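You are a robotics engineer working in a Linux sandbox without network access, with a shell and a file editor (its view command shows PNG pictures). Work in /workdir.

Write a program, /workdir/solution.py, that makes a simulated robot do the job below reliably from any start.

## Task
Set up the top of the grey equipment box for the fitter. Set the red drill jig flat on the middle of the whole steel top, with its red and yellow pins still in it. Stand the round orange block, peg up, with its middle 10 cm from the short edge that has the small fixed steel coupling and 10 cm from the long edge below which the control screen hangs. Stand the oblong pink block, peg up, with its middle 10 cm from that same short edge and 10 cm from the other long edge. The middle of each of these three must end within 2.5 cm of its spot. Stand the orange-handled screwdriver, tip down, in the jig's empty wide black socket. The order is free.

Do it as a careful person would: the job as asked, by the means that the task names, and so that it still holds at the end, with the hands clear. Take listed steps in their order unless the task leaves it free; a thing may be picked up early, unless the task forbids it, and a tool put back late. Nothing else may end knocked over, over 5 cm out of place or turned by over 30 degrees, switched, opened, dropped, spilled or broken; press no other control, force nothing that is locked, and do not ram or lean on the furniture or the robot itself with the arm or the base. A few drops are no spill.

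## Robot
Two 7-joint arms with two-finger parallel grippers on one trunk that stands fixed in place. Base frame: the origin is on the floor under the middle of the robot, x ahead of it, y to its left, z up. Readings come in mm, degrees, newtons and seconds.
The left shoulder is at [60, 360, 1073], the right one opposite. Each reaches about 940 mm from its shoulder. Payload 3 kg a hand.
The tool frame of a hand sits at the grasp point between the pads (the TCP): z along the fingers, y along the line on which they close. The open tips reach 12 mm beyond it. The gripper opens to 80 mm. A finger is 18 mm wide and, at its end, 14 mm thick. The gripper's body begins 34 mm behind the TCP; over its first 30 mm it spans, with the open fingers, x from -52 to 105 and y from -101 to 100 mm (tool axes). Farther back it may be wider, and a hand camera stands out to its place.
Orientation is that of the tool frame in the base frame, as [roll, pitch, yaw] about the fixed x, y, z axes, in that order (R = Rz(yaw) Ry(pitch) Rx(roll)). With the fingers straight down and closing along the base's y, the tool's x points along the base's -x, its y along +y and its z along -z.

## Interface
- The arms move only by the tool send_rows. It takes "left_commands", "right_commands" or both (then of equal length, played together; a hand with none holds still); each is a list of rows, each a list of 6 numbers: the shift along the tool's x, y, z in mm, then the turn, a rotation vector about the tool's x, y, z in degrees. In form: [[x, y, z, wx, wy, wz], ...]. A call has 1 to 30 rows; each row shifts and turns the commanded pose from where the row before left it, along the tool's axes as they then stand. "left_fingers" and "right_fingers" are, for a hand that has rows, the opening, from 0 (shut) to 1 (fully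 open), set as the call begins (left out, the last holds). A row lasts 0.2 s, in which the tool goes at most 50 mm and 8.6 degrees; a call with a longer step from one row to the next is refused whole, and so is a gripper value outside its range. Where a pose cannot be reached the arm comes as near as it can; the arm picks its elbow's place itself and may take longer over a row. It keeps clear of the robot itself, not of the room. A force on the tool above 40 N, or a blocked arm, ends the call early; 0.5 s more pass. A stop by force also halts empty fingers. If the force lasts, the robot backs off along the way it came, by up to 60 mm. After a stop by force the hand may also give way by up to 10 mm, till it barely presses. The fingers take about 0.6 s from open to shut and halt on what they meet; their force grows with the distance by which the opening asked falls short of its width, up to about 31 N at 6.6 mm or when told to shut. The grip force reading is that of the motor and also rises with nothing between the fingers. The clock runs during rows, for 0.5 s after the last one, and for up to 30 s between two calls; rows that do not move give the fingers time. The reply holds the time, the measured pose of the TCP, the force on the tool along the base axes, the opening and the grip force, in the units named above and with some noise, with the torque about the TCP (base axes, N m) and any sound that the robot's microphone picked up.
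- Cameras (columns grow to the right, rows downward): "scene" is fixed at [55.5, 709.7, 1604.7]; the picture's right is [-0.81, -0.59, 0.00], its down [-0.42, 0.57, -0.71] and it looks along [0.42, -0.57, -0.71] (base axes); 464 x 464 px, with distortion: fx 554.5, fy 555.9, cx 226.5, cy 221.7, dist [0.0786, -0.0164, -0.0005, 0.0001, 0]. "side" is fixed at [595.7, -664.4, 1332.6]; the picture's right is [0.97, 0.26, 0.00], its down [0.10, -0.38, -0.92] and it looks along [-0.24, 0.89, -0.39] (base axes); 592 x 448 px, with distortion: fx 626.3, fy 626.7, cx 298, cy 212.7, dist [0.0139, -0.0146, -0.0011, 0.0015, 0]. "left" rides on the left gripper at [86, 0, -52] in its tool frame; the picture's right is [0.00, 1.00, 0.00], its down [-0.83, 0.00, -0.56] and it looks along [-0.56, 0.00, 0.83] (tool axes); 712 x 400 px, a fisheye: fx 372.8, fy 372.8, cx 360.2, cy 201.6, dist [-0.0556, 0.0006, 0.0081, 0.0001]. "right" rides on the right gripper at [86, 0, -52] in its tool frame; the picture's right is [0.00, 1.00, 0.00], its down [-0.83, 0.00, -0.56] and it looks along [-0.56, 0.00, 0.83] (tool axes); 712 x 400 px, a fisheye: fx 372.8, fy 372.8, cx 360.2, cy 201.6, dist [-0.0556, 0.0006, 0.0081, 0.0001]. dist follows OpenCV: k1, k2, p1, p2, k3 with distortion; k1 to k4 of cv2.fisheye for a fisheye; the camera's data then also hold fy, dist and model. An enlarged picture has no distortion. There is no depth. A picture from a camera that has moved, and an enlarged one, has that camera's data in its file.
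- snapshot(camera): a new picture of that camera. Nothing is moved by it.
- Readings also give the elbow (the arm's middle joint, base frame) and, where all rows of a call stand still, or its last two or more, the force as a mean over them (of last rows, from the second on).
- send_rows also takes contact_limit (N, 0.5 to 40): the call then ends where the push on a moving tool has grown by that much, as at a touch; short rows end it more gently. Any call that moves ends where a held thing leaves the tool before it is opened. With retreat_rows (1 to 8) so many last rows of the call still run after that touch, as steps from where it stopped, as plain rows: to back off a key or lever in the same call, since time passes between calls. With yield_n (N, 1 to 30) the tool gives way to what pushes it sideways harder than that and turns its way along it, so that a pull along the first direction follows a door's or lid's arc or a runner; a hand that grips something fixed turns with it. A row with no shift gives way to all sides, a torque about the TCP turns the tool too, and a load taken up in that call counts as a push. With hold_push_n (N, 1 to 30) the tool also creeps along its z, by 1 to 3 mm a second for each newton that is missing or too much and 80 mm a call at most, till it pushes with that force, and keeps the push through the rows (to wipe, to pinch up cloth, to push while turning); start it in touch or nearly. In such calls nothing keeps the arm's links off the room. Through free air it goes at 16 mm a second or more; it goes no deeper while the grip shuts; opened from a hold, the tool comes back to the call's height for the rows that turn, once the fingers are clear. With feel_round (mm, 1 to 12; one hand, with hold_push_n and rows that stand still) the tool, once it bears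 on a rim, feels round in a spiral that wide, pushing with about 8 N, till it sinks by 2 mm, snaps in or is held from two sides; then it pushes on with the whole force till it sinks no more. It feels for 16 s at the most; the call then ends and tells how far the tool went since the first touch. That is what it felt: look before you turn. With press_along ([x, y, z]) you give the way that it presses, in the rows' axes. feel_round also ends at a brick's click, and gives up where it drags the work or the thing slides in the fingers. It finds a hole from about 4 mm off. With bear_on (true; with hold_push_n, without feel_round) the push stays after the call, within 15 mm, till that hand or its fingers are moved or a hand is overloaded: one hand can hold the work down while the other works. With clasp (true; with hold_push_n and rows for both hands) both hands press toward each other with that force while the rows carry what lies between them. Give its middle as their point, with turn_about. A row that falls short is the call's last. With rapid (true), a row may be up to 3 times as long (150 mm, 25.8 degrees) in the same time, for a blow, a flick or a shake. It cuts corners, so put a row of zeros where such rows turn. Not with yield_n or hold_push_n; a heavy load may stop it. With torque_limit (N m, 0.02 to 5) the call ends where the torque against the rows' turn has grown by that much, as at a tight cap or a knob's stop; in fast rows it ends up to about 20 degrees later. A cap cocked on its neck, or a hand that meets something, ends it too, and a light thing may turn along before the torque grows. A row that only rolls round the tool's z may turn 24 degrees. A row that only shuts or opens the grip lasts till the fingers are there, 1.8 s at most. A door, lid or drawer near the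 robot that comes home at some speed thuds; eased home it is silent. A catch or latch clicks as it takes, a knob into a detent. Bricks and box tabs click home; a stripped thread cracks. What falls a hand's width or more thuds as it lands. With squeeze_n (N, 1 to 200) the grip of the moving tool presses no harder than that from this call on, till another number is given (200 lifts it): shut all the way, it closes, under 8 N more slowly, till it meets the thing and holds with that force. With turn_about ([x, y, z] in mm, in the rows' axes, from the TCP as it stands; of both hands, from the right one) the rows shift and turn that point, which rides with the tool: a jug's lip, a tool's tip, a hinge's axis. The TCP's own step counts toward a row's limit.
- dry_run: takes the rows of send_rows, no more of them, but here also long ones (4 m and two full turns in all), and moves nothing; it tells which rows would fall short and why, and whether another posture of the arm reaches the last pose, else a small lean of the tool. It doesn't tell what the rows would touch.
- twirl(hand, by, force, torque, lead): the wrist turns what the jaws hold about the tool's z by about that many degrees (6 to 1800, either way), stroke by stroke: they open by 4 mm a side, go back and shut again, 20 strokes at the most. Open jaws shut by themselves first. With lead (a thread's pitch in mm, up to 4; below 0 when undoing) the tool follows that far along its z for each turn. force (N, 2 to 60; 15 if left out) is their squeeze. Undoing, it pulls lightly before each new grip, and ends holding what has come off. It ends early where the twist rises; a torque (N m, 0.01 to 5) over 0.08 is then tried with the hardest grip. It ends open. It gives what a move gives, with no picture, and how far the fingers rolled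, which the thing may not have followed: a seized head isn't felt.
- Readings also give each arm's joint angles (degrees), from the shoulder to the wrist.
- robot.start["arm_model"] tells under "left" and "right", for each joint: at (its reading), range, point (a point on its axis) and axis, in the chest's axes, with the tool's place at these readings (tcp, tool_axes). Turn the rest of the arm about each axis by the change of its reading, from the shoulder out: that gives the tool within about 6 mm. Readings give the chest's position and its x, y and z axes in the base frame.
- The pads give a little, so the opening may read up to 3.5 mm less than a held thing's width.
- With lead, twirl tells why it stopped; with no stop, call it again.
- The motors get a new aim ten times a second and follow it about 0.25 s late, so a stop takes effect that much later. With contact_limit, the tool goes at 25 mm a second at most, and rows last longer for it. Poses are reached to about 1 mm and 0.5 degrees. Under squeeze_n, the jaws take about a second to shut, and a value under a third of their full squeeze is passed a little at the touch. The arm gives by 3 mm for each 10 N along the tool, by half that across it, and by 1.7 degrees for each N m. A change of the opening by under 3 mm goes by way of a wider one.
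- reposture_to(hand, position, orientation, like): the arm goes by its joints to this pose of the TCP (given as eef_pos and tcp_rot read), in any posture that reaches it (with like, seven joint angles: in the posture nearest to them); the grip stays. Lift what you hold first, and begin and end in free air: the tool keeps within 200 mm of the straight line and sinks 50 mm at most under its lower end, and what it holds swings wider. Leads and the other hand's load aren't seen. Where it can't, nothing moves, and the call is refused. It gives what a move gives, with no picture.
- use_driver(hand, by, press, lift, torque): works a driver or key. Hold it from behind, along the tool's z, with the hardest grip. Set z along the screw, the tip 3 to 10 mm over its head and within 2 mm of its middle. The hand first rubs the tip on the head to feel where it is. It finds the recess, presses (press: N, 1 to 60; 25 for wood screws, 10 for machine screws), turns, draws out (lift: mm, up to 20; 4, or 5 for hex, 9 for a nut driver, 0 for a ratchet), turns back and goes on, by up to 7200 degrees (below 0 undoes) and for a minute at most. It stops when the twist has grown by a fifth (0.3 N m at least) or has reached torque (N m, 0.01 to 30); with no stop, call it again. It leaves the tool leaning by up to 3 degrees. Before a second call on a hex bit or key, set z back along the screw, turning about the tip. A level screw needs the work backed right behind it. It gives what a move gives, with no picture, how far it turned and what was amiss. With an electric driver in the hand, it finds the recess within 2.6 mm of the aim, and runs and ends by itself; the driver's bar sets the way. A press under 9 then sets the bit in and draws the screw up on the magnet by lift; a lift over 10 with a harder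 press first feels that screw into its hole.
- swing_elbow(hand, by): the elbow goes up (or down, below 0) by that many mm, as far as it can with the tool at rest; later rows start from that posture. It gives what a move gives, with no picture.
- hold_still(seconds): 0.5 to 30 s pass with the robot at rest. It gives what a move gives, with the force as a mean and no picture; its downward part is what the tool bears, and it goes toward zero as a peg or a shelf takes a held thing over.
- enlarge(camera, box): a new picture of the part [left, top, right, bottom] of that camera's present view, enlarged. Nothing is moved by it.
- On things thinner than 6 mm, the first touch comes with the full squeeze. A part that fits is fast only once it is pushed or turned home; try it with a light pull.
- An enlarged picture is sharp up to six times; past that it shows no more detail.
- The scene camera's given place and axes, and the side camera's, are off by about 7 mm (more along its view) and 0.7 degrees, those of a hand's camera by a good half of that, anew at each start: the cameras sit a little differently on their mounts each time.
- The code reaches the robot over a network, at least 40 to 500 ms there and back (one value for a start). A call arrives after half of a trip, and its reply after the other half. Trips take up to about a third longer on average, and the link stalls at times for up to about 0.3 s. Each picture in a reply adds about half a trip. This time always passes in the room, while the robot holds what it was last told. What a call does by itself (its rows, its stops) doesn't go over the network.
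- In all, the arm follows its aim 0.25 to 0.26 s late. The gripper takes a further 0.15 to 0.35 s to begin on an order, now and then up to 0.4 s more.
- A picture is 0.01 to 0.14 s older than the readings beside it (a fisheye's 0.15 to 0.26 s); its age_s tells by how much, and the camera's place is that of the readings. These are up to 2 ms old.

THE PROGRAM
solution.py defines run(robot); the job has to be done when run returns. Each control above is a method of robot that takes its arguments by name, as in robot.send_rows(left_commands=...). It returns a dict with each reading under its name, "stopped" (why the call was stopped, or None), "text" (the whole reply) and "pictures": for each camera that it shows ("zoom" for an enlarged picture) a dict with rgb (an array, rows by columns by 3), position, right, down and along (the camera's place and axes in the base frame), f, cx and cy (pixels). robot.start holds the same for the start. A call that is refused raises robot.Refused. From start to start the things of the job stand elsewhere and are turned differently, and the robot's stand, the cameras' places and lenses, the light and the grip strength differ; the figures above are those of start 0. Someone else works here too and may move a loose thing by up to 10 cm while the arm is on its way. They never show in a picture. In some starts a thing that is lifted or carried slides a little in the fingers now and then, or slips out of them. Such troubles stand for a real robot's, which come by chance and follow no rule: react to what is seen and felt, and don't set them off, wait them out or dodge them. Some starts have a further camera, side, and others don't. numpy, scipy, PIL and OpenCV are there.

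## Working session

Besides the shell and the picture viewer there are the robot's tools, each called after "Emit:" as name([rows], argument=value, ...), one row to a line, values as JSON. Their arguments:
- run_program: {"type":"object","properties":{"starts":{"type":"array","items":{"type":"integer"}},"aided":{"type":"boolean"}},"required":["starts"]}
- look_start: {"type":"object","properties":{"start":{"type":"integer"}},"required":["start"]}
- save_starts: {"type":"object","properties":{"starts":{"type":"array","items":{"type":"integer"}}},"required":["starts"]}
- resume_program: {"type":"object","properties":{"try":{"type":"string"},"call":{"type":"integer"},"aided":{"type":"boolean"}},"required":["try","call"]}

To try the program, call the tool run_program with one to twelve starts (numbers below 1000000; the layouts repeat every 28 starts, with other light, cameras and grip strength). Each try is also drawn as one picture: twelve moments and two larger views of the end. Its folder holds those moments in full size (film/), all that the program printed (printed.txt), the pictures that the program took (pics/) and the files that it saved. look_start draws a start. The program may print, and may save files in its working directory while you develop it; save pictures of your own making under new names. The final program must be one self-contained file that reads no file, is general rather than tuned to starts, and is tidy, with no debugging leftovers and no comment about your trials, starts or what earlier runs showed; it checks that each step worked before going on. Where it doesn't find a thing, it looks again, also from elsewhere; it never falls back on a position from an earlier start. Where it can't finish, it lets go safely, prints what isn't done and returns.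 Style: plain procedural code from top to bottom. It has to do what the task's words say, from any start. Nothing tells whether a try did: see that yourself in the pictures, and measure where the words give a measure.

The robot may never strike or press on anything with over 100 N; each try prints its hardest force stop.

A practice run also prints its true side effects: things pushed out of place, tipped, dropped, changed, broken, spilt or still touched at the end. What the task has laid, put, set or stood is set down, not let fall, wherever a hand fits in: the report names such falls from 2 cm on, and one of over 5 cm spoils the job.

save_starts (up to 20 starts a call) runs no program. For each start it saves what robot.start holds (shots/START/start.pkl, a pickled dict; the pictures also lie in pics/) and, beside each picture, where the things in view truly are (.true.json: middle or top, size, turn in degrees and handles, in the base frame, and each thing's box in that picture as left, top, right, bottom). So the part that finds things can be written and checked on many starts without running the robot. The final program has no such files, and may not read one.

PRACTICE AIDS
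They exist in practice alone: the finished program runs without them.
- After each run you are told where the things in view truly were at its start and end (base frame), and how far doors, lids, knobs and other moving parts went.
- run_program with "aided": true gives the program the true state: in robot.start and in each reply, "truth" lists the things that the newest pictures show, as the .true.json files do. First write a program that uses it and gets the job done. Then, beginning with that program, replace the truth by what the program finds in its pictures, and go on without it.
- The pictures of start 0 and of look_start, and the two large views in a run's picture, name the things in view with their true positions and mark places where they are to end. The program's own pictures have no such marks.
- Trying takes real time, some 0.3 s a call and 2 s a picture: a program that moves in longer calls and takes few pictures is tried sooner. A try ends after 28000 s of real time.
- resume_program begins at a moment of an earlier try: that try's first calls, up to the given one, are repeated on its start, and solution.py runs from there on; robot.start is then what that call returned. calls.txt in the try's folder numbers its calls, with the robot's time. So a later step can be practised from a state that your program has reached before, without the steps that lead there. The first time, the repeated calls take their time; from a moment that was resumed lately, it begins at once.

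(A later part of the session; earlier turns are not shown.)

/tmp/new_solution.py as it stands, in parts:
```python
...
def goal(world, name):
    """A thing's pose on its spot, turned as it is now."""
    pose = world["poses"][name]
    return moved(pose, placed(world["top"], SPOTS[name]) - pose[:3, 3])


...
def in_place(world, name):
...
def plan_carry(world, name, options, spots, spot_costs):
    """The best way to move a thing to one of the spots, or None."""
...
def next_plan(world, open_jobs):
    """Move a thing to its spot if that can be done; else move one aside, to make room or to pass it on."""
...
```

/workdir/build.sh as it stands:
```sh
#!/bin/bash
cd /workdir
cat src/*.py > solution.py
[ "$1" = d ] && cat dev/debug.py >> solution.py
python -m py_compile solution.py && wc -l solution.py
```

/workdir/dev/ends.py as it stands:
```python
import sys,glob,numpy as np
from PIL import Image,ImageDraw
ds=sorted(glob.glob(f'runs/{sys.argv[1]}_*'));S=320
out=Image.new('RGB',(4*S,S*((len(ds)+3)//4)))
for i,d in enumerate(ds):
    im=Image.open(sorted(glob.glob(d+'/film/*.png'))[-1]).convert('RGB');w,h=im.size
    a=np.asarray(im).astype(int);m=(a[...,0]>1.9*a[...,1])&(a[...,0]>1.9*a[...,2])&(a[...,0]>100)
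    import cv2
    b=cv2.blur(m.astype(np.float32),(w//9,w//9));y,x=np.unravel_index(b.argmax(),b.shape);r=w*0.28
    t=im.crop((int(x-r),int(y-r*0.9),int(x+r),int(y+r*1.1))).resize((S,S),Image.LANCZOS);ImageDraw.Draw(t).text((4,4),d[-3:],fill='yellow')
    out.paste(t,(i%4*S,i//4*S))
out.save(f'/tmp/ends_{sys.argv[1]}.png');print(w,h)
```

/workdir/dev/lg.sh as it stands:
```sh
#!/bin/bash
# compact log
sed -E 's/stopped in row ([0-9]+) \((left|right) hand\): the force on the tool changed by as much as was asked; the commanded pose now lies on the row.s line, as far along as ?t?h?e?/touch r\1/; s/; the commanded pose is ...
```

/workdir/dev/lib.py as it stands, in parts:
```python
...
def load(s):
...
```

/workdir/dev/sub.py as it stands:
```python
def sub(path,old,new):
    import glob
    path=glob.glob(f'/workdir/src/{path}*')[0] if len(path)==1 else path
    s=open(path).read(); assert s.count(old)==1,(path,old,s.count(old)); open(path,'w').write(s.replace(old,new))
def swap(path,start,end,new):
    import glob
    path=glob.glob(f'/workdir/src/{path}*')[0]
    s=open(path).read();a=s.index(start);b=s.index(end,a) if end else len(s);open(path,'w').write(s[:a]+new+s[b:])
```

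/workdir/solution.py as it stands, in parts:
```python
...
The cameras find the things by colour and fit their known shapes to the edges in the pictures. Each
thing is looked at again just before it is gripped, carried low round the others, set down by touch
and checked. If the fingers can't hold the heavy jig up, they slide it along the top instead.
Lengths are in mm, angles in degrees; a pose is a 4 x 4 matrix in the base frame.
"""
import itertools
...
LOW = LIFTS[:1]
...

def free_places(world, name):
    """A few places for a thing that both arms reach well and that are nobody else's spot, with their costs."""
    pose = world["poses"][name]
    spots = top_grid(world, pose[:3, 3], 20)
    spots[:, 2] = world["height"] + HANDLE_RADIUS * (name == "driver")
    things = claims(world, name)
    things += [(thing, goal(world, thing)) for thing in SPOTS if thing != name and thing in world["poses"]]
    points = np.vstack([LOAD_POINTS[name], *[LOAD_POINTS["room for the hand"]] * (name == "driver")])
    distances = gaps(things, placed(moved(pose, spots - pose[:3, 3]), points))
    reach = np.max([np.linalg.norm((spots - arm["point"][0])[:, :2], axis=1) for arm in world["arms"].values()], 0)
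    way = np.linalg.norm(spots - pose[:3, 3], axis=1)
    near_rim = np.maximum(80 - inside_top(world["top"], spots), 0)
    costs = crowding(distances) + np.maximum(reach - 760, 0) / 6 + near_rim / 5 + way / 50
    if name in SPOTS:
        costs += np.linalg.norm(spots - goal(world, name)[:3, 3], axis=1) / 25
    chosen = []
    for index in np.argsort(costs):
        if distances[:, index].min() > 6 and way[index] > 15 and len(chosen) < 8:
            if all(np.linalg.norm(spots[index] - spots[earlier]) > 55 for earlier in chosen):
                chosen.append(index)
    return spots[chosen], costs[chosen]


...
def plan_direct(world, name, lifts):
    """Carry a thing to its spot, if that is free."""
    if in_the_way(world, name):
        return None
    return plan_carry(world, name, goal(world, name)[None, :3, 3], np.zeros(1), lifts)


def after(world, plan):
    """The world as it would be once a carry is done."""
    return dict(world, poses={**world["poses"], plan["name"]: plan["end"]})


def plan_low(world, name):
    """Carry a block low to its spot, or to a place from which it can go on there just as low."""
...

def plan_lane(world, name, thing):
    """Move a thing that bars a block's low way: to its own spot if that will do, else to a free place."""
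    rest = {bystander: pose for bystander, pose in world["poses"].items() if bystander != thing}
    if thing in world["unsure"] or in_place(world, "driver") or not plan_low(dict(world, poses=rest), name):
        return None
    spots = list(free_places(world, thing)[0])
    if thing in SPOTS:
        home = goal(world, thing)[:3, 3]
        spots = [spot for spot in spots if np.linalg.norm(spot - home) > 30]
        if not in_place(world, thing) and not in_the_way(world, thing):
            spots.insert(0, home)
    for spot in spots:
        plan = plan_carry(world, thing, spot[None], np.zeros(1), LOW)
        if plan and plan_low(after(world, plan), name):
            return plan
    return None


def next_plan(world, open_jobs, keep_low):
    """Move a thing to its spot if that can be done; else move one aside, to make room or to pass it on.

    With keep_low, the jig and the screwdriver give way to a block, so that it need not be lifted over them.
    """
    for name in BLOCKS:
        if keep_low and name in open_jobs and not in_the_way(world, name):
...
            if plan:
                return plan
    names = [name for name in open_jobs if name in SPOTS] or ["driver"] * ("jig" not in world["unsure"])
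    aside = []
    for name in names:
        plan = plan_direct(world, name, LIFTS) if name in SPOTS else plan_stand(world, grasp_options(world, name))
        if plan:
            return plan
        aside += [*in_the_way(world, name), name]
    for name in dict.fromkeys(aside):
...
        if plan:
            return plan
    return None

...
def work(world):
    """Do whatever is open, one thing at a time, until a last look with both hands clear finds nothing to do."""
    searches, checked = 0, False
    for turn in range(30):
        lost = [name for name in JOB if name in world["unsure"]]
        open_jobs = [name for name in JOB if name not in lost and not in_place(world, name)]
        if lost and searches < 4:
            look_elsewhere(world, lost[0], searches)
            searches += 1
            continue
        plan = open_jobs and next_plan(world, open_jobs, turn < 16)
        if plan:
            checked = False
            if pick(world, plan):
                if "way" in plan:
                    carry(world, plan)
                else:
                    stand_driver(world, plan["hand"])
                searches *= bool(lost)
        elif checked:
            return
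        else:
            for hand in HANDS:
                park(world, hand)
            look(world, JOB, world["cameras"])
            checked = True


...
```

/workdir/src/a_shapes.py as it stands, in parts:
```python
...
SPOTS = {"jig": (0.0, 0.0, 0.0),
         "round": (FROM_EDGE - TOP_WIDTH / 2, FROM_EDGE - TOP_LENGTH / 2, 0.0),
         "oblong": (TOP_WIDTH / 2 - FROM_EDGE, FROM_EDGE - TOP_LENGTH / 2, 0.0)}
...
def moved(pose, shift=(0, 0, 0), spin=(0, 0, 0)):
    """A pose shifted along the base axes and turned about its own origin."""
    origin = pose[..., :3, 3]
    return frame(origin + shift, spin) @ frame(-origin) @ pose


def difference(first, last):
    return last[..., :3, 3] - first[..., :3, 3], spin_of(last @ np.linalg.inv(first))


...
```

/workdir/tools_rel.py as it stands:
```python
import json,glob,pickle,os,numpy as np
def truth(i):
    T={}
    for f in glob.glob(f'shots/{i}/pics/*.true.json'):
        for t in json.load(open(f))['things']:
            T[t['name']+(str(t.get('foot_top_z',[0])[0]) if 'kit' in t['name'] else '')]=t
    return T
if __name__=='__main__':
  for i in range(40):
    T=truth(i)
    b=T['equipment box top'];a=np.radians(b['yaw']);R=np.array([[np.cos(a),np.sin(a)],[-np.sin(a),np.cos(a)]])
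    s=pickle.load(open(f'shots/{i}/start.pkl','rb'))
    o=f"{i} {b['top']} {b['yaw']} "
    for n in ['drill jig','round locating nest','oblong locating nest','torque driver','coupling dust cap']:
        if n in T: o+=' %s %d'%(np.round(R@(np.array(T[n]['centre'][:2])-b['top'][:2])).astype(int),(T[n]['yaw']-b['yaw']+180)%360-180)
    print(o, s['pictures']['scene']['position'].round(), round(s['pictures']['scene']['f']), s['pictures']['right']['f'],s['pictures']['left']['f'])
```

```bash
cd /workdir; cat > /tmp/ed.py <<'E'
exec(open('dev/sub.py').read())
sub('f','''def free_places(world, name):
    """A few places for''','''def free_places(world, name, count=8, apart=55):
    """Places for''')
sub('f','len(chosen) < 8:','len(chosen) < count:')
sub('f','spots[earlier]) > 55 for','spots[earlier]) > apart for')
sub('f','''        costs += np.linalg.norm(spots - goal(world, name)[:3, 3], axis=1) / 25
''','''        from_home = np.linalg.norm(spots - goal(world, name)[:3, 3], axis=1)
        costs += from_home / 25
        way = np.minimum(way, from_home / 2)
''') if 0 else None
swap('f','def plan_lane(','def next_plan(','''def plan_lane(world, name, thing):
    """Move a thing that bars a block's low way: to its own spot if that will do, else to a free place near by."""
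    rest = {bystander: pose for bystander, pose in world["poses"].items() if bystander != thing}
    if thing in world["unsure"] or in_place(world, "driver") or not plan_low(dict(world, poses=rest), name):
        return None
    spots, costs = free_places(world, thing, 60, 35)
    if thing in SPOTS:
        plan = not in_place(world, thing) and plan_direct(world, thing, LOW)
        if plan and plan_low(after(world, plan), name):
            return plan
        off_spot = np.linalg.norm(spots - goal(world, thing)[:3, 3], axis=1) > 30
        spots, costs = spots[off_spot], costs[off_spot]
    plans = []
    for index in np.argsort(costs + np.linalg.norm(spots - world["poses"][thing][:3, 3], axis=1) / 3):
        plan = len(plans) < 3 and plan_carry(world, thing, spots[[index]], costs[[index]] / 4, LOW)
        lane = plan and plan_low(after(world, plan), name)
        if lane:
            plans.append(dict(plan, cost=plan["cost"] + lane["cost"]))
    return min(plans, key=lambda plan: plan["cost"], default=None)


''')
E
python /tmp/ed.py; cat > /tmp/t.py <<'E'
exec(open('dev/plansim.py').read().split("if __name__")[0])
_w=world_of
def world_of(s,seed,at):
    W=_w(s,seed);W['poses']['round']=goal(W,'round')
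    if at:W['poses']['jig']=moved(goal(W,'jig'),[*at,0])
    return W
with Pool(2) as pool:
    for j,w,o,t in pool.imap(sim,[(s,s*100+k,at) for s in(23,20,18) for k,at in enumerate([0,0,0,0,(-15,81),(0,0),(60,30),(110,15)])]):print(j,o,t,flush=True)
E
export OMP_NUM_THREADS=1 OPENBLAS_NUM_THREADS=1; python /tmp/t.py > /tmp/new_plans.txt 2>&1; cat /tmp/new_plans.txt
```

```text
Still running in the background as job /tmp/bash_jobs.1000/85e891d8445f (pid 11100).
```

```bash
cat /tmp/new_plans.txt
```

```text
(23, 2300, 0) jigL9(112,-49)c90 oblL9(-31,-164)c57 oblR9c21 jigL9c24 standl 110
(23, 2301, 0) jigL9(110,-27)c89 oblL9(-54,-142)c56 oblR9c22 jigL9c25 standl 97
(23, 2302, 0) jigL9(110,-30)c91 oblL9(-55,-143)c58 oblR9c26 jigL9c25 standl 111
(23, 2303, 0) jigL9(108,-30)c88 oblL9(-56,-146)c55 oblR9c22 jigL9c25 standl 119
(23, 2304, (-15, 81)) jigL9(-35,101)c89 oblL9(-56,-146)c57 oblR9c27 jigL9c22 standl 80
(23, 2305, (0, 0)) jigL9(-20,80)c88 oblL9(6,-165)c61 oblR9c20 jigL9c21 standl 66
(23, 2306, (60, 30)) jigL9(80,-70)c89 oblL9(-76,-148)c60 oblR9c42 jigL9c24 standl 89
(23, 2307, (110, 15)) jigL9(110,-45)c90 oblL9(-55,-146)c57 oblR9c27 jigL9c26 standl 58
(20, 2000, 0) jigL9(109,-10)c69 oblL9(-35,-167)c38 oblR9c13 jigL9c24 standl 95
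(20, 2001, 0) jigL9(109,-30)c68 oblL9(-38,-165)/pacc38 oblR9c13 jigL9c24 standl 118
(20, 2002, 0) jigL9(128,-72)c68 oblL9(-36,-166)/pacc37 oblR9c19 jigL9c25 standl 118
(20, 2003, 0) jigL9(110,-30)c67 oblL9(-33,-165)c37 oblR9c13 jigL9c24 standl 78
(20, 2004, (-15, 81)) oblL9(27,-164)c42 oblR9c13 jigL9c21 standl 7
(20, 2005, (0, 0)) jigL9(-20,60)c63 oblL9(-35,-165)/pacc37 oblR9c13 jigL9c21 standl 61
(20, 2006, (60, 30)) jigL9(100,-30)c68 oblL9(-36,-166)c39 oblR9c13 jigL9c24 standl 87
(20, 2007, (110, 15)) jigL9(110,-5)c67 oblL9(-34,-165)c37 oblR9c13 jigL9c24 standl 40
(18, 1800, 0) jigL9(109,-31)c65 oblL9(-16,-186)c36 oblR9c13 jigL9c24 standl 61
(18, 1801, 0) jigL9(-12,69)c58 oblL9(-18,-165)c33 oblR9c13 jigL9c21 standl 78
(18, 1802, 0) jigL9(-10,68)c58 oblL9(-14,-165)c33 oblR9c13 jigL9c21 standl 66
(18, 1803, 0) jigL9(-10,71)c58 oblL9(-16,-164)c33 oblR9c13 jigL9c21 standl 71
(18, 1804, (-15, 81)) oblL9(-18,-165)c32 oblR9c13 jigL9c21 standl 5
(18, 1805, (0, 0)) jigL9(0,60)c61 oblL9(-11,-163)c36 oblR9c13 jigL9c21 standl 56
(18, 1806, (60, 30)) jigL9(0,50)c61 oblL9(-13,-165)c37 oblR9c13 jigL9c21 standl 56
(18, 1807, (110, 15)) jigL9(110,-5)c64 oblL9(-16,-164)c35 oblR9c13 jigL9c24 standl 42
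```

```bash
cd /workdir; cat > /tmp/ed.py <<'E'
exec(open('dev/sub.py').read())
sub('g','for turn in range(30):','for attempt in range(40):')
sub('g','turn < 16','attempt < 20')
sub('a','''thing is looked at again just before it is gripped, carried low round the others, set down by touch
and checked. If the fingers can't hold the heavy jig up, they slide it along the top instead.
''','''thing is looked at again just before it is gripped, carried low round the others, set down by touch
and checked. Where a block has no low way, the jig or the screwdriver is moved aside for it first.
If the fingers can't hold the heavy jig up, they slide it along the top instead.
''')
E
python /tmp/ed.py; sed -n '/^def plan_direct/,$p' src/f_plan.py; awk 'length>120' src/*.py; python -m pyflakes solution.py 2>/dev/null | head; ./build.sh d
```

```text
def plan_direct(world, name, lifts):
    """Carry a thing to its spot, if that is free."""
    if in_the_way(world, name):
        return None
    return plan_carry(world, name, goal(world, name)[None, :3, 3], np.zeros(1), lifts)


def after(world, plan):
    """The world as it would be once a carry is done."""
    return dict(world, poses={**world["poses"], plan["name"]: plan["end"]})


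def plan_low(world, name):
    """Carry a block low to its spot, or to a place from which it can go on there just as low."""
    plan = plan_direct(world, name, LOW)
    if plan:
        return plan
    home, (spots, costs) = goal(world, name)[:3, 3], free_places(world, name)
    nearer = np.linalg.norm(spots - home, axis=1) < 0.75 * np.linalg.norm(world["poses"][name][:3, 3] - home)
    plan = plan_carry(world, name, spots[nearer], costs[nearer], LOW)
    return plan if plan and plan_direct(after(world, plan), name, LOW) else None


def plan_lane(world, name, thing):
    """Move a thing that bars a block's low way: to its own spot if that will do, else to a free place near by."""
    rest = {bystander: pose for bystander, pose in world["poses"].items() if bystander != thing}
    if thing in world["unsure"] or in_place(world, "driver") or not plan_low(dict(world, poses=rest), name):
        return None
    spots, costs = free_places(world, thing, 60, 35)
    if thing in SPOTS:
        plan = not in_place(world, thing) and plan_direct(world, thing, LOW)
        if plan and plan_low(after(world, plan), name):
            return plan
        off_spot = np.linalg.norm(spots - goal(world, thing)[:3, 3], axis=1) > 30
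        spots, costs = spots[off_spot], costs[off_spot]
    plans = []
    for index in np.argsort(costs + np.linalg.norm(spots - world["poses"][thing][:3, 3], axis=1) / 3):
        plan = len(plans) < 3 and plan_carry(world, thing, spots[[index]], costs[[index]] / 4, LOW)
        lane = plan and plan_low(after(world, plan), name)
        if lane:
            plans.append(dict(plan, cost=plan["cost"] + lane["cost"]))
    return min(plans, key=lambda plan: plan["cost"], default=None)


def next_plan(world, open_jobs, keep_low):
    """Move a thing to its spot if that can be done; else move one aside, to make room or to pass it on.

    With keep_low, the jig and the screwdriver give way to a block, so that it need not be lifted over them.
    """
    for name in BLOCKS:
        if keep_low and name in open_jobs and not in_the_way(world, name):
            plan = plan_low(world, name) or plan_lane(world, name, "jig") or plan_lane(world, name, "driver")
            if plan:
                return plan
    names = [name for name in open_jobs if name in SPOTS] or ["driver"] * ("jig" not in world["unsure"])
    aside = []
    for name in names:
        plan = plan_direct(world, name, LIFTS) if name in SPOTS else plan_stand(world, grasp_options(world, name))
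        if plan:
            return plan
        aside += [*in_the_way(world, name), name]
    for name in dict.fromkeys(aside):
        plan = name not in world["unsure"] and plan_carry(world, name, *free_places(world, name), LIFTS)
        if plan:
            return plan
    return None
1588 solution.py
```

Emit:
run_program(starts=[438,440,443,468,471,499])

```text
start 438: the program ran to its end; ended at 478 s after 215 calls; force stops 0; side effects: none; picture: runs/045_start438/film.png
truly, at the start (base frame, mm): drill jig middle [799.0, 140.0, 887.0], turned 0.0 degrees; equipment box top top [689.0, 40.0, 866.0], turned 0.0 degrees; round locating nest middle [515.0, 360.0, 907.0], turned 0.0 degrees; oblong locating nest middle [854.0, 365.0, 907.0], turned 1.0 degrees; torque driver middle [539.0, 90.0, 879.0], turned 0.0 degrees; jig's bush socket top [799.0, 205.0, 867.0], turned 0.0 degrees; sealed kit pack middle [680.0, 355.0, 906.0], turned 1.0 degrees; sealed kit pack middle [678.0, 355.0, 879.0], turned 0.0 degrees; coupling dust cap middle [685.0, -215.0, 909.0], turned 0.0 degrees; red locating pin middle [799.0, 75.0, 919.0], turned 0.0 degrees; pendant power switch middle [446.0, 150.0, 795.0], turned to 90.0 degrees (shut 0.0, open 90.0); pendant stop button middle [446.0, -30.0, 803.0], slid to 0.0 (shut 0.0, open 5.0); yellow locating pin middle [799.0, 140.0, 911.0], turned 0.0 degrees
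truly, at the end (base frame, mm): drill jig middle [690.0, 92.0, 887.0], turned 0.0 degrees; equipment box top top [689.0, 40.0, 866.0], turned 0.0 degrees; round locating nest middle [565.0, -152.0, 907.0], turned 0.0 degrees; oblong locating nest middle [811.0, -150.0, 907.0], turned 0.0 degrees; torque driver middle [686.0, 155.0, 951.0], turned 0.0 degrees; jig's bush socket top [690.0, 157.0, 867.0], turned 0.0 degrees
truly, parts that move: pendant power switch turns from 0 (shut) to 90 (open) degrees: 90 at the start, 90 to 90 on the way, 90 at the end; pendant stop button slides from 0 (shut) to 5 (open) mm: 0 at the start, 0 to 0 on the way, 0 at the end; antenna turns from 0 (shut) to 180 (open) degrees: 0 at the start, 0 to 0 on the way, 0 at the end; emergency stop button slides from 0 (shut) to 6 (open) mm: 0 at the start, 0 to 0 on the way, 0 at the end; equipment box door turns from 0 (shut) to 110 (open) degrees: 0 at the start, 0 to 0 on the way, 0 at the end; equipment box isolator turns from 0 (shut) to 90 (open) degrees: 90 at the start, 90 to 90 on the way, 90 at the end
Done: all four things are in their places.

start 440: the program ran to its end; ended at 448 s after 251 calls; force stops 0; side effects: none; picture: runs/045_start440/film.png
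truly, at the start (base frame, mm): drill jig middle [821.0, 140.0, 887.0], turned 0.0 degrees; equipment box top top [711.0, 40.0, 866.0], turned 0.0 degrees; round locating nest middle [537.0, 360.0, 907.0], turned 0.0 degrees; oblong locating nest middle [876.0, 365.0, 907.0], turned 1.0 degrees; torque driver middle [561.0, 90.0, 879.0], turned 0.0 degrees; jig's bush socket top [821.0, 205.0, 867.0], turned 0.0 degrees; coupling dust cap middle [707.0, -215.0, 909.0], turned 0.0 degrees; pendant stop button middle [468.0, -30.0, 803.0], slid to 0.0 (shut 0.0, open 5.0); sealed kit pack middle [702.0, 355.0, 906.0], turned 1.0 degrees; sealed kit pack middle [700.0, 355.0, 879.0], turned 0.0 degrees; red locating pin middle [821.0, 75.0, 919.0], turned 0.0 degrees; pendant power switch middle [468.0, 150.0, 795.0], turned to 90.0 degrees (shut 0.0, open 90.0)
truly, at the end (base frame, mm): drill jig middle [710.0, 89.0, 887.0], turned -2.0 degrees; equipment box top top [711.0, 40.0, 866.0], turned 0.0 degrees; round locating nest middle [586.0, -156.0, 907.0], turned 0.0 degrees; oblong locating nest middle [835.0, -155.0, 907.0], turned 1.0 degrees; torque driver middle [707.0, 143.0, 949.0], turned 0.0 degrees; jig's bush socket top [712.0, 154.0, 867.0], turned -2.0 degrees
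truly, parts that move: pendant stop button slides from 0 (shut) to 5 (open) mm: 0 at the start, 0 to 0 on the way, 0 at the end; pendant power switch turns from 0 (shut) to 90 (open) degrees: 90 at the start, 90 to 90 on the way, 90 at the end; antenna turns from 0 (shut) to 180 (open) degrees: 0 at the start, 0 to 0 on the way, 0 at the end; emergency stop button slides from 0 (shut) to 6 (open) mm: 0 at the start, 0 to 0 on the way, 0 at the end; equipment box door turns from 0 (shut) to 110 (open) degrees: 0 at the start, 0 to 0 on the way, 0 at the end
Done: all four things are in their places.

start 443: the program ran to its end; ended at 424 s after 264 calls; force stops 0; side effects: none; picture: runs/045_start443/film.png
truly, at the start (base frame, mm): drill jig middle [862.0, 140.0, 887.0], turned 0.0 degrees; equipment box top top [752.0, 40.0, 866.0], turned 0.0 degrees; round locating nest middle [578.0, 360.0, 907.0], turned 0.0 degrees; oblong locating nest middle [917.0, 365.0, 907.0], turned 1.0 degrees; torque driver middle [602.0, 90.0, 879.0], turned 0.0 degrees; jig's bush socket top [862.0, 205.0, 867.0], turned 0.0 degrees; coupling dust cap middle [748.0, -215.0, 909.0], turned 0.0 degrees; sealed kit pack middle [743.0, 355.0, 906.0], turned 1.0 degrees; sealed kit pack middle [741.0, 355.0, 879.0], turned 0.0 degrees; pendant stop button middle [509.0, -30.0, 803.0], slid to 0.0 (shut 0.0, open 5.0); pendant power switch middle [509.0, 150.0, 795.0], turned to 90.0 degrees (shut 0.0, open 90.0); red locating pin middle [862.0, 75.0, 919.0], turned 0.0 degrees; yellow locating pin middle [862.0, 140.0, 911.0], turned 0.0 degrees
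truly, at the end (base frame, mm): drill jig middle [753.0, 89.0, 887.0], turned -4.0 degrees; equipment box top top [752.0, 40.0, 866.0], turned 0.0 degrees; round locating nest middle [626.0, -153.0, 907.0], turned -1.0 degrees; oblong locating nest middle [875.0, -155.0, 907.0], turned -29.0 degrees; torque driver middle [756.0, 156.0, 951.0], turned 2.0 degrees; jig's bush socket top [757.0, 154.0, 867.0], turned -4.0 degrees
truly, parts that move: pendant stop button slides from 0 (shut) to 5 (open) mm: 0 at the start, 0 to 0 on the way, 0 at the end; pendant power switch turns from 0 (shut) to 90 (open) degrees: 90 at the start, 90 to 90 on the way, 90 at the end; equipment box isolator turns from 0 (shut) to 90 (open) degrees: 90 at the start, 90 to 90 on the way, 90 at the end; antenna turns from 0 (shut) to 180 (open) degrees: 0 at the start, 0 to 0 on the way, 0 at the end; emergency stop button slides from 0 (shut) to 6 (open) mm: 0 at the start, 0 to 0 on the way, 0 at the end; blue reset button slides from 0 (shut) to 3 (open) mm: -0 at the start, -0 to -0 on the way, -0 at the end; equipment box door turns from 0 (shut) to 110 (open) degrees: 0 at the start, 0 to 0 on the way, 0 at the end
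Done: all four things are in their places.

start 468: the program ran to its end; ended at 380 s after 216 calls; force stops 0; side effects: none; picture: runs/045_start468/film.png
truly, at the start (base frame, mm): drill jig middle [821.0, 140.0, 887.0], turned 0.0 degrees; equipment box top top [711.0, 40.0, 866.0], turned 0.0 degrees; round locating nest middle [537.0, 360.0, 907.0], turned 0.0 degrees; oblong locating nest middle [876.0, 365.0, 907.0], turned 1.0 degrees; torque driver middle [561.0, 90.0, 879.0], turned 0.0 degrees; jig's bush socket top [821.0, 205.0, 867.0], turned 0.0 degrees; coupling dust cap middle [707.0, -215.0, 909.0], turned 0.0 degrees; sealed kit pack middle [702.0, 355.0, 906.0], turned 1.0 degrees; sealed kit pack middle [700.0, 355.0, 879.0], turned 0.0 degrees; pendant power switch middle [468.0, 150.0, 795.0], turned to 90.0 degrees (shut 0.0, open 90.0); pendant stop button middle [468.0, -30.0, 803.0], slid to 0.0 (shut 0.0, open 5.0); red locating pin middle [821.0, 75.0, 919.0], turned 0.0 degrees
truly, at the end (base frame, mm): drill jig middle [710.0, 94.0, 887.0], turned -1.0 degrees; equipment box top top [711.0, 40.0, 866.0], turned 0.0 degrees; round locating nest middle [587.0, -151.0, 907.0], turned 0.0 degrees; oblong locating nest middle [835.0, -153.0, 907.0], turned -29.0 degrees; torque driver middle [712.0, 157.0, 951.0], turned 0.0 degrees; jig's bush socket top [712.0, 159.0, 867.0], turned -1.0 degrees
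truly, parts that move: pendant power switch turns from 0 (shut) to 90 (open) degrees: 90 at the start, 90 to 90 on the way, 90 at the end; pendant stop button slides from 0 (shut) to 5 (open) mm: 0 at the start, 0 to 0 on the way, 0 at the end; equipment box isolator turns from 0 (shut) to 90 (open) degrees: 90 at the start, 90 to 90 on the way, 90 at the end; antenna turns from 0 (shut) to 180 (open) degrees: 0 at the start, 0 to 0 on the way, 0 at the end; emergency stop button slides from 0 (shut) to 6 (open) mm: 0 at the start, 0 to 0 on the way, 0 at the end; equipment box door turns from 0 (shut) to 110 (open) degrees: 0 at the start, 0 to 0 on the way, 0 at the end
Done: all four things are in their places.

start 471: the program ran to its end; ended at 512 s after 311 calls; force stops 0; side effects: none; picture: runs/045_start471/film.png
truly, at the start (base frame, mm): drill jig middle [862.0, 140.0, 887.0], turned 0.0 degrees; equipment box top top [752.0, 40.0, 866.0], turned 0.0 degrees; round locating nest middle [578.0, 360.0, 907.0], turned 0.0 degrees; oblong locating nest middle [917.0, 365.0, 907.0], turned 1.0 degrees; torque driver middle [602.0, 90.0, 879.0], turned 0.0 degrees; jig's bush socket top [862.0, 205.0, 867.0], turned 0.0 degrees; coupling dust cap middle [748.0, -215.0, 909.0], turned 0.0 degrees; sealed kit pack middle [743.0, 355.0, 906.0], turned 1.0 degrees; sealed kit pack middle [741.0, 355.0, 879.0], turned 0.0 degrees; pendant stop button middle [509.0, -30.0, 803.0], slid to 0.0 (shut 0.0, open 5.0); red locating pin middle [862.0, 75.0, 919.0], turned 0.0 degrees
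truly, at the end (base frame, mm): drill jig middle [751.0, 97.0, 887.0], turned 1.0 degrees; equipment box top top [752.0, 40.0, 866.0], turned 0.0 degrees; round locating nest middle [627.0, -151.0, 907.0], turned -1.0 degrees; oblong locating nest middle [880.0, -152.0, 907.0], turned 1.0 degrees; torque driver middle [750.0, 163.0, 951.0], turned 3.0 degrees; jig's bush socket top [750.0, 162.0, 867.0], turned 1.0 degrees
truly, parts that move: pendant stop button slides from 0 (shut) to 5 (open) mm: 0 at the start, 0 to 0 on the way, 0 at the end; pendant power switch turns from 0 (shut) to 90 (open) degrees: 90 at the start, 90 to 90 on the way, 90 at the end; antenna turns from 0 (shut) to 180 (open) degrees: 0 at the start, 0 to 0 on the way, 0 at the end; emergency stop button slides from 0 (shut) to 6 (open) mm: 0 at the start, 0 to 0 on the way, 0 at the end; equipment box isolator turns from 0 (shut) to 90 (open) degrees: 90 at the start, 90 to 90 on the way, 90 at the end; equipment box door turns from 0 (shut) to 110 (open) degrees: 0 at the start, 0 to 0 on the way, 0 at the end
Done: all four things are in their places.

start 499: the program ran to its end; ended at 402 s after 222 calls; force stops 0; side effects: none; picture: runs/045_start499/film.png
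truly, at the start (base frame, mm): drill jig middle [862.0, 140.0, 887.0], turned 0.0 degrees; equipment box top top [752.0, 40.0, 866.0], turned 0.0 degrees; round locating nest middle [578.0, 360.0, 907.0], turned 0.0 degrees; oblong locating nest middle [917.0, 365.0, 907.0], turned 1.0 degrees; torque driver middle [602.0, 90.0, 879.0], turned 0.0 degrees; jig's bush socket top [862.0, 205.0, 867.0], turned 0.0 degrees; coupling dust cap middle [748.0, -215.0, 909.0], turned 0.0 degrees; sealed kit pack middle [743.0, 355.0, 906.0], turned 1.0 degrees; pendant stop button middle [509.0, -30.0, 803.0], slid to 0.0 (shut 0.0, open 5.0); sealed kit pack middle [741.0, 355.0, 879.0], turned 0.0 degrees; pendant power switch middle [509.0, 150.0, 795.0], turned to 90.0 degrees (shut 0.0, open 90.0); red locating pin middle [862.0, 75.0, 919.0], turned 0.0 degrees
truly, at the end (base frame, mm): drill jig middle [750.0, 93.0, 887.0], turned -4.0 degrees; equipment box top top [752.0, 40.0, 866.0], turned 0.0 degrees; round locating nest middle [626.0, -153.0, 907.0], turned 0.0 degrees; oblong locating nest middle [874.0, -152.0, 907.0], turned -30.0 degrees; torque driver middle [753.0, 160.0, 951.0], turned 1.0 degrees; jig's bush socket top [754.0, 158.0, 867.0], turned -4.0 degrees
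truly, parts that move: pendant stop button slides from 0 (shut) to 5 (open) mm: 0 at the start, 0 to 0 on the way, 0 at the end; pendant power switch turns from 0 (shut) to 90 (open) degrees: 90 at the start, 90 to 90 on the way, 90 at the end; equipment box isolator turns from 0 (shut) to 90 (open) degrees: 90 at the start, 90 to 90 on the way, 90 at the end; antenna turns from 0 (shut) to 180 (open) degrees: 0 at the start, 0 to 0 on the way, 0 at the end; emergency stop button slides from 0 (shut) to 6 (open) mm: 0 at the start, 0 to 0 on the way, 0 at the end; equipment box door turns from 0 (shut) to 110 (open) degrees: 0 at the start, 0 to 0 on the way, 0 at the end
Done: all four things are in their places.
```

```bash
cd /workdir; for s in 438 440 443 468 471 499; do echo == $s; dev/lg.sh 045_start$s 130 | grep -E "PLAN|BACK|gave|follow|False|FAIL|left the tool" | grep -v "follow True" | sed -E 's/^\[([0-9]+)s[^ ]* /\1 /'; done; python dev/ends.py 045;  python - <<'E'
import pickle,glob,sys
exec(open('dev/lib.py').read())
for d in sorted(glob.glob('runs/045_*')):
    fs=sorted(glob.glob(d+'/look*.pkl'));a=pickle.load(open(fs[9],'rb'))[0]['poses'].get('packs');b=pickle.load(open(fs[-1],'rb'))[0]['poses'].get('packs')
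    print(d[-3:],*difference(a,b))
E
```

```text
== 438
68 PLAN round left h-7 t0 at[514.9 359.2 917.3] c18 lift9 turn0 to[564.4 -152.3]
153 PLAN jig left h-135 t0 at[798.7 139.3 908.6] c58 lift9 turn0 to[678.7 159.3]
227 PLAN oblong left h1 t10 at[854. 364.4 913.3] c33 lift9 turn0 to[674. -75.6]
289 PLAN oblong right h-180 t0 at[675.4 -75.1 913.3] c13 lift9 turn-0 to[814.4 -152.3]
338 PLAN jig left h-45 t0 at[679.7 157.9 908.6] c21 lift9 turn0 to[689.4 91.7]
384 PLAN driver left h-90 t-20 at[539. 66.9 883.1] c18 az-90 lev20 camDN
== 440
59 PLAN round left h1 t0 at[535.4 359.4 921.2] c18 lift9 turn-0 to[584.5 -155. ]
91 pick gave up
91 PLAN round left h-15 t0 at[531.7 329.5 921.2] c17 lift9 turn-0 to[584.5 -155. ]
142 PLAN jig left h-60 t27 at[818.9 140.8 912.1] c66 lift9 turn0 to[818.9 60.8]
210 PLAN oblong left h1 t10 at[874.4 364.3 917.1] c37 lift9 turn-0 to[674.4 -75.7]
268 PLAN oblong right h2 t10 at[674.6 -74.5 917.1] c13 lift9 turn-0 to[833.9 -155.1]
314 PLAN jig left h-61 t27 at[818. 61.4 912.1] c24 lift9 turn-0 to[708.7 90.3]
355 PLAN driver left h-90 t-20 at[560.2 66.3 887. ] c18 az-90 lev20 camDN
== 443
51 PLAN round left h1 t0 at[575.7 360.9 917.1] c18 lift9 turn-0 to[624.8 -153.6]
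99 BACK_OFF round [568.1 301.6 928.4] -> [568.6 304.1 928.3] 75.3 None
104 PLAN round left h-165 t0 at[566.5 305.3 917.1] c17 lift9 turn0 to[624.8 -153.6]
121 reach False [0.7 0. -58.6] [-0.3 -0.1 -0. ]
121 pick gave up
121 PLAN round left h-149 t0 at[567.7 305.5 917.1] c17 lift9 turn0 to[624.8 -153.6]
130 reach False [-0.3 0.3 -57.9] [0. 0. 0.1]
130 pick gave up
130 PLAN round left h-180 t0 at[568.1 305.9 917.1] c17 lift9 turn0 to[624.8 -153.6]
173 PLAN jig left h-60 t27 at[859.5 142.2 908.1] c91 lift9 turn0 to[859.5 62.2]
235 PLAN oblong left h1 t20 at[914.4 365.9 916.9] c59 lift9 turn-60 to[695. -53.1]
287 PLAN oblong right h-60 t20 at[695.5 -55.5 912.9] c27 lift9 turn30 to[873.8 -153.1]
328 PLAN jig left h-48 t27 at[857.6 62.9 908.1] c25 lift9 turn0 to[748.8 91.5]
365 PLAN driver left h-90 t-20 at[600.3 67.6 882.9] c18 az-90 lev20 camDN
== 468
51 PLAN round left h4 t0 at[536.1 359.3 917.6] c18 lift9 turn-0 to[585. -150.9]
125 PLAN jig left h-60 t27 at[819.5 141.1 908.6] c67 lift9 turn-0 to[839.5 21.1]
190 PLAN oblong left h1 t10 at[875.1 364.6 913.6] c36 lift9 turn-0 to[675.1 -75.4]
244 PLAN oblong right h2 t10 at[684. -75.1 913.6] c20 lift9 turn-30 to[841.5 -154.5]
285 PLAN jig left h-61 t27 at[839.6 20.9 908.6] c25 lift9 turn0 to[709.2 94.4]
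321 PLAN driver left h-90 t-20 at[560.7 66.6 883.4] c18 az-90 lev20 camDN
== 471
61 PLAN round left h5 t0 at[579. 359.7 916.5] c18 lift9 turn0 to[627.6 -151.7]
113 BACK_OFF round [570.5 310.8 926.3] -> [570.5 304.2 926.5] 75.0 None
119 PLAN round left h29 t0 at[570.7 303.5 916.5] c17 lift9 turn0 to[627.6 -151.7]
166 PLAN jig left h-45 t27 at[862.1 141. 907.4] c89 lift9 turn-0 to[862.1 61. ]
233 PLAN oblong left h1 t20 at[917.7 364.9 920.3] c57 lift9 turn-0 to[697.7 -55.1]
290 PLAN oblong right h1 t20 at[704. -54.7 912.3] c22 lift9 turn0 to[884.5 -151.6]
337 PLAN jig left h-45 t27 at[862.8 62.9 907.4] c25 lift9 turn-0 to[751.5 93.4]
382 PLAN driver left h-90 t-20 at[603. 66.4 882.3] c19 az-90 lev20 camDN
413 stop left stopped in row 11 (left hand): the held thing left the tool[603.8 72. 957.1] [0.4, 0.3, 1.0] [-0.02, 0.05, -0
418 PLAN driver left h-91 t-20 at[604.4 58.8 882.3] c19 az-91 lev20 camDN
== 499
55 PLAN round left h1 t0 at[576.7 360.6 917.3] c18 lift9 turn0 to[625.9 -150.9]
132 PLAN jig left h-60 t27 at[860.5 142. 908.2] c90 lift9 turn0 to[860.5 62. ]
198 PLAN oblong left h1 t20 at[915.5 365.7 917.1] c58 lift9 turn-60 to[696.1 -53.3]
251 PLAN oblong right h-60 t20 at[695.6 -55.1 913.1] c27 lift9 turn30 to[874.9 -150.3]
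295 PLAN jig left h-49 t27 at[859.6 62.2 908.2] c25 lift9 turn0 to[749.9 94.3]
336 PLAN driver left h-90 t-20 at[601.5 67.5 883.1] c19 az-90 lev20 camDN
640 400
438 [0. 0. 0.] [0. 0. 0.]
440 [0. 0. 0.] [ 0.  0. -0.]
443 [0. 0. 0.] [0. 0. 0.]
468 [0. 0. 0.] [ 0.  0. -0.]
471 [0. 0. 0.] [ 0.  0. -0.]
499 [0. 0. 0.] [0. 0. 0.]
```

View /tmp/ends_045.png

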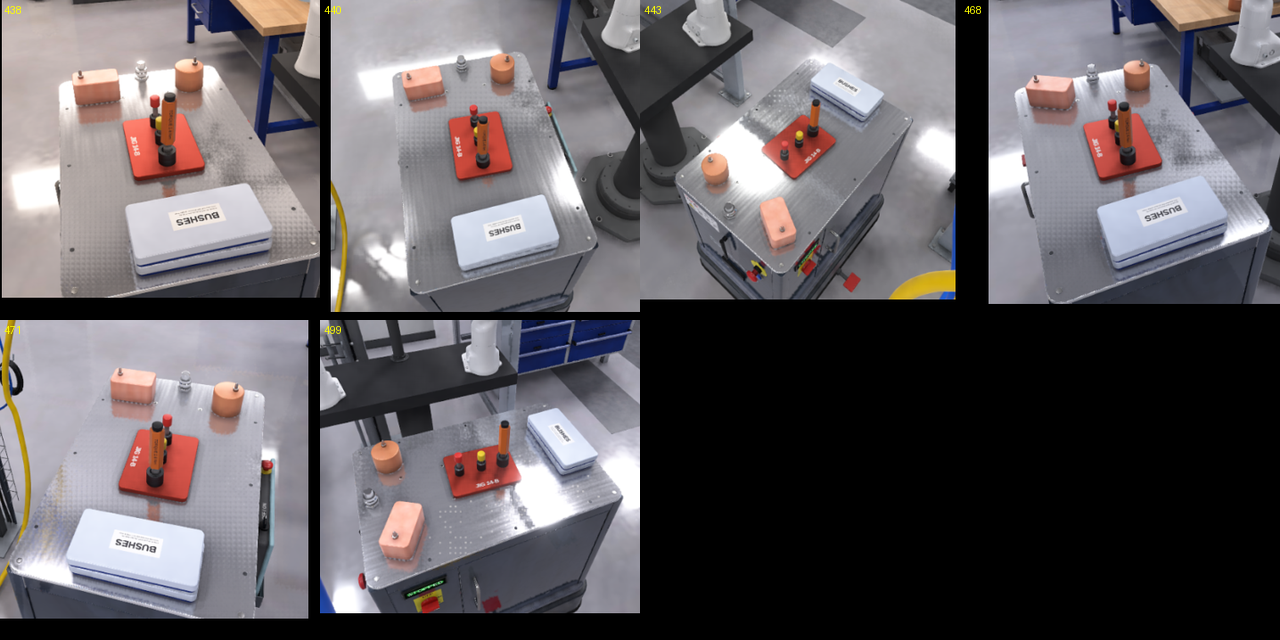

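```bash
cd /workdir && cat build.sh && ./build.sh && cp solution.py /tmp/clean_v6.py && wc solution.py && grep -n -i -E "debug|truth|open\(|imwrite|pickle|\.save" solution.py; python -c "import ast;ast.parse(open('solution.py').read());print('ok')"; ls dev; cat dev/lg.sh
```

```text
#!/bin/bash
cd /workdir
cat src/*.py > solution.py
[ "$1" = d ] && cat dev/debug.py >> solution.py
python -m py_compile solution.py && wc -l solution.py
1507 solution.py
 1507  9607 76980 solution.py
ok
an.sh
base.py
chk.py
debug.py
ends.py
ex1.py
ex2.py
ex3.py
ex4.py
ex5.py
find.py
kin.py
lg.sh
lib.py
plansim.py
probe.py
replay.py
shapes.py
sheet.py
show.py
sub.py
t1.py
t10.py
t11.py
t12.py
t13.py
t14.py
t15.py
t2.py
t2all.sh
t3.py
t4.py
t5.py
t6.py
t7.py
t8.py
t9.py
t_col.py
t_dims.py
t_find.py
t_over.py
t_pad.py
t_pv.py
t_sheet.py
vis.py
#!/bin/bash
# compact log
sed -E 's/stopped in row ([0-9]+) \((left|right) hand\): the force on the tool changed by as much as was asked; the commanded pose now lies on the row.s line, as far along as ?t?h?e?/touch r\1/; s/; the commanded pose is now the m[a-z ]*//; s/send_rows //; s/ +/ /g; s/\[ /[/g' runs/$1*/log.txt | cut -c1-${2:-200}
```

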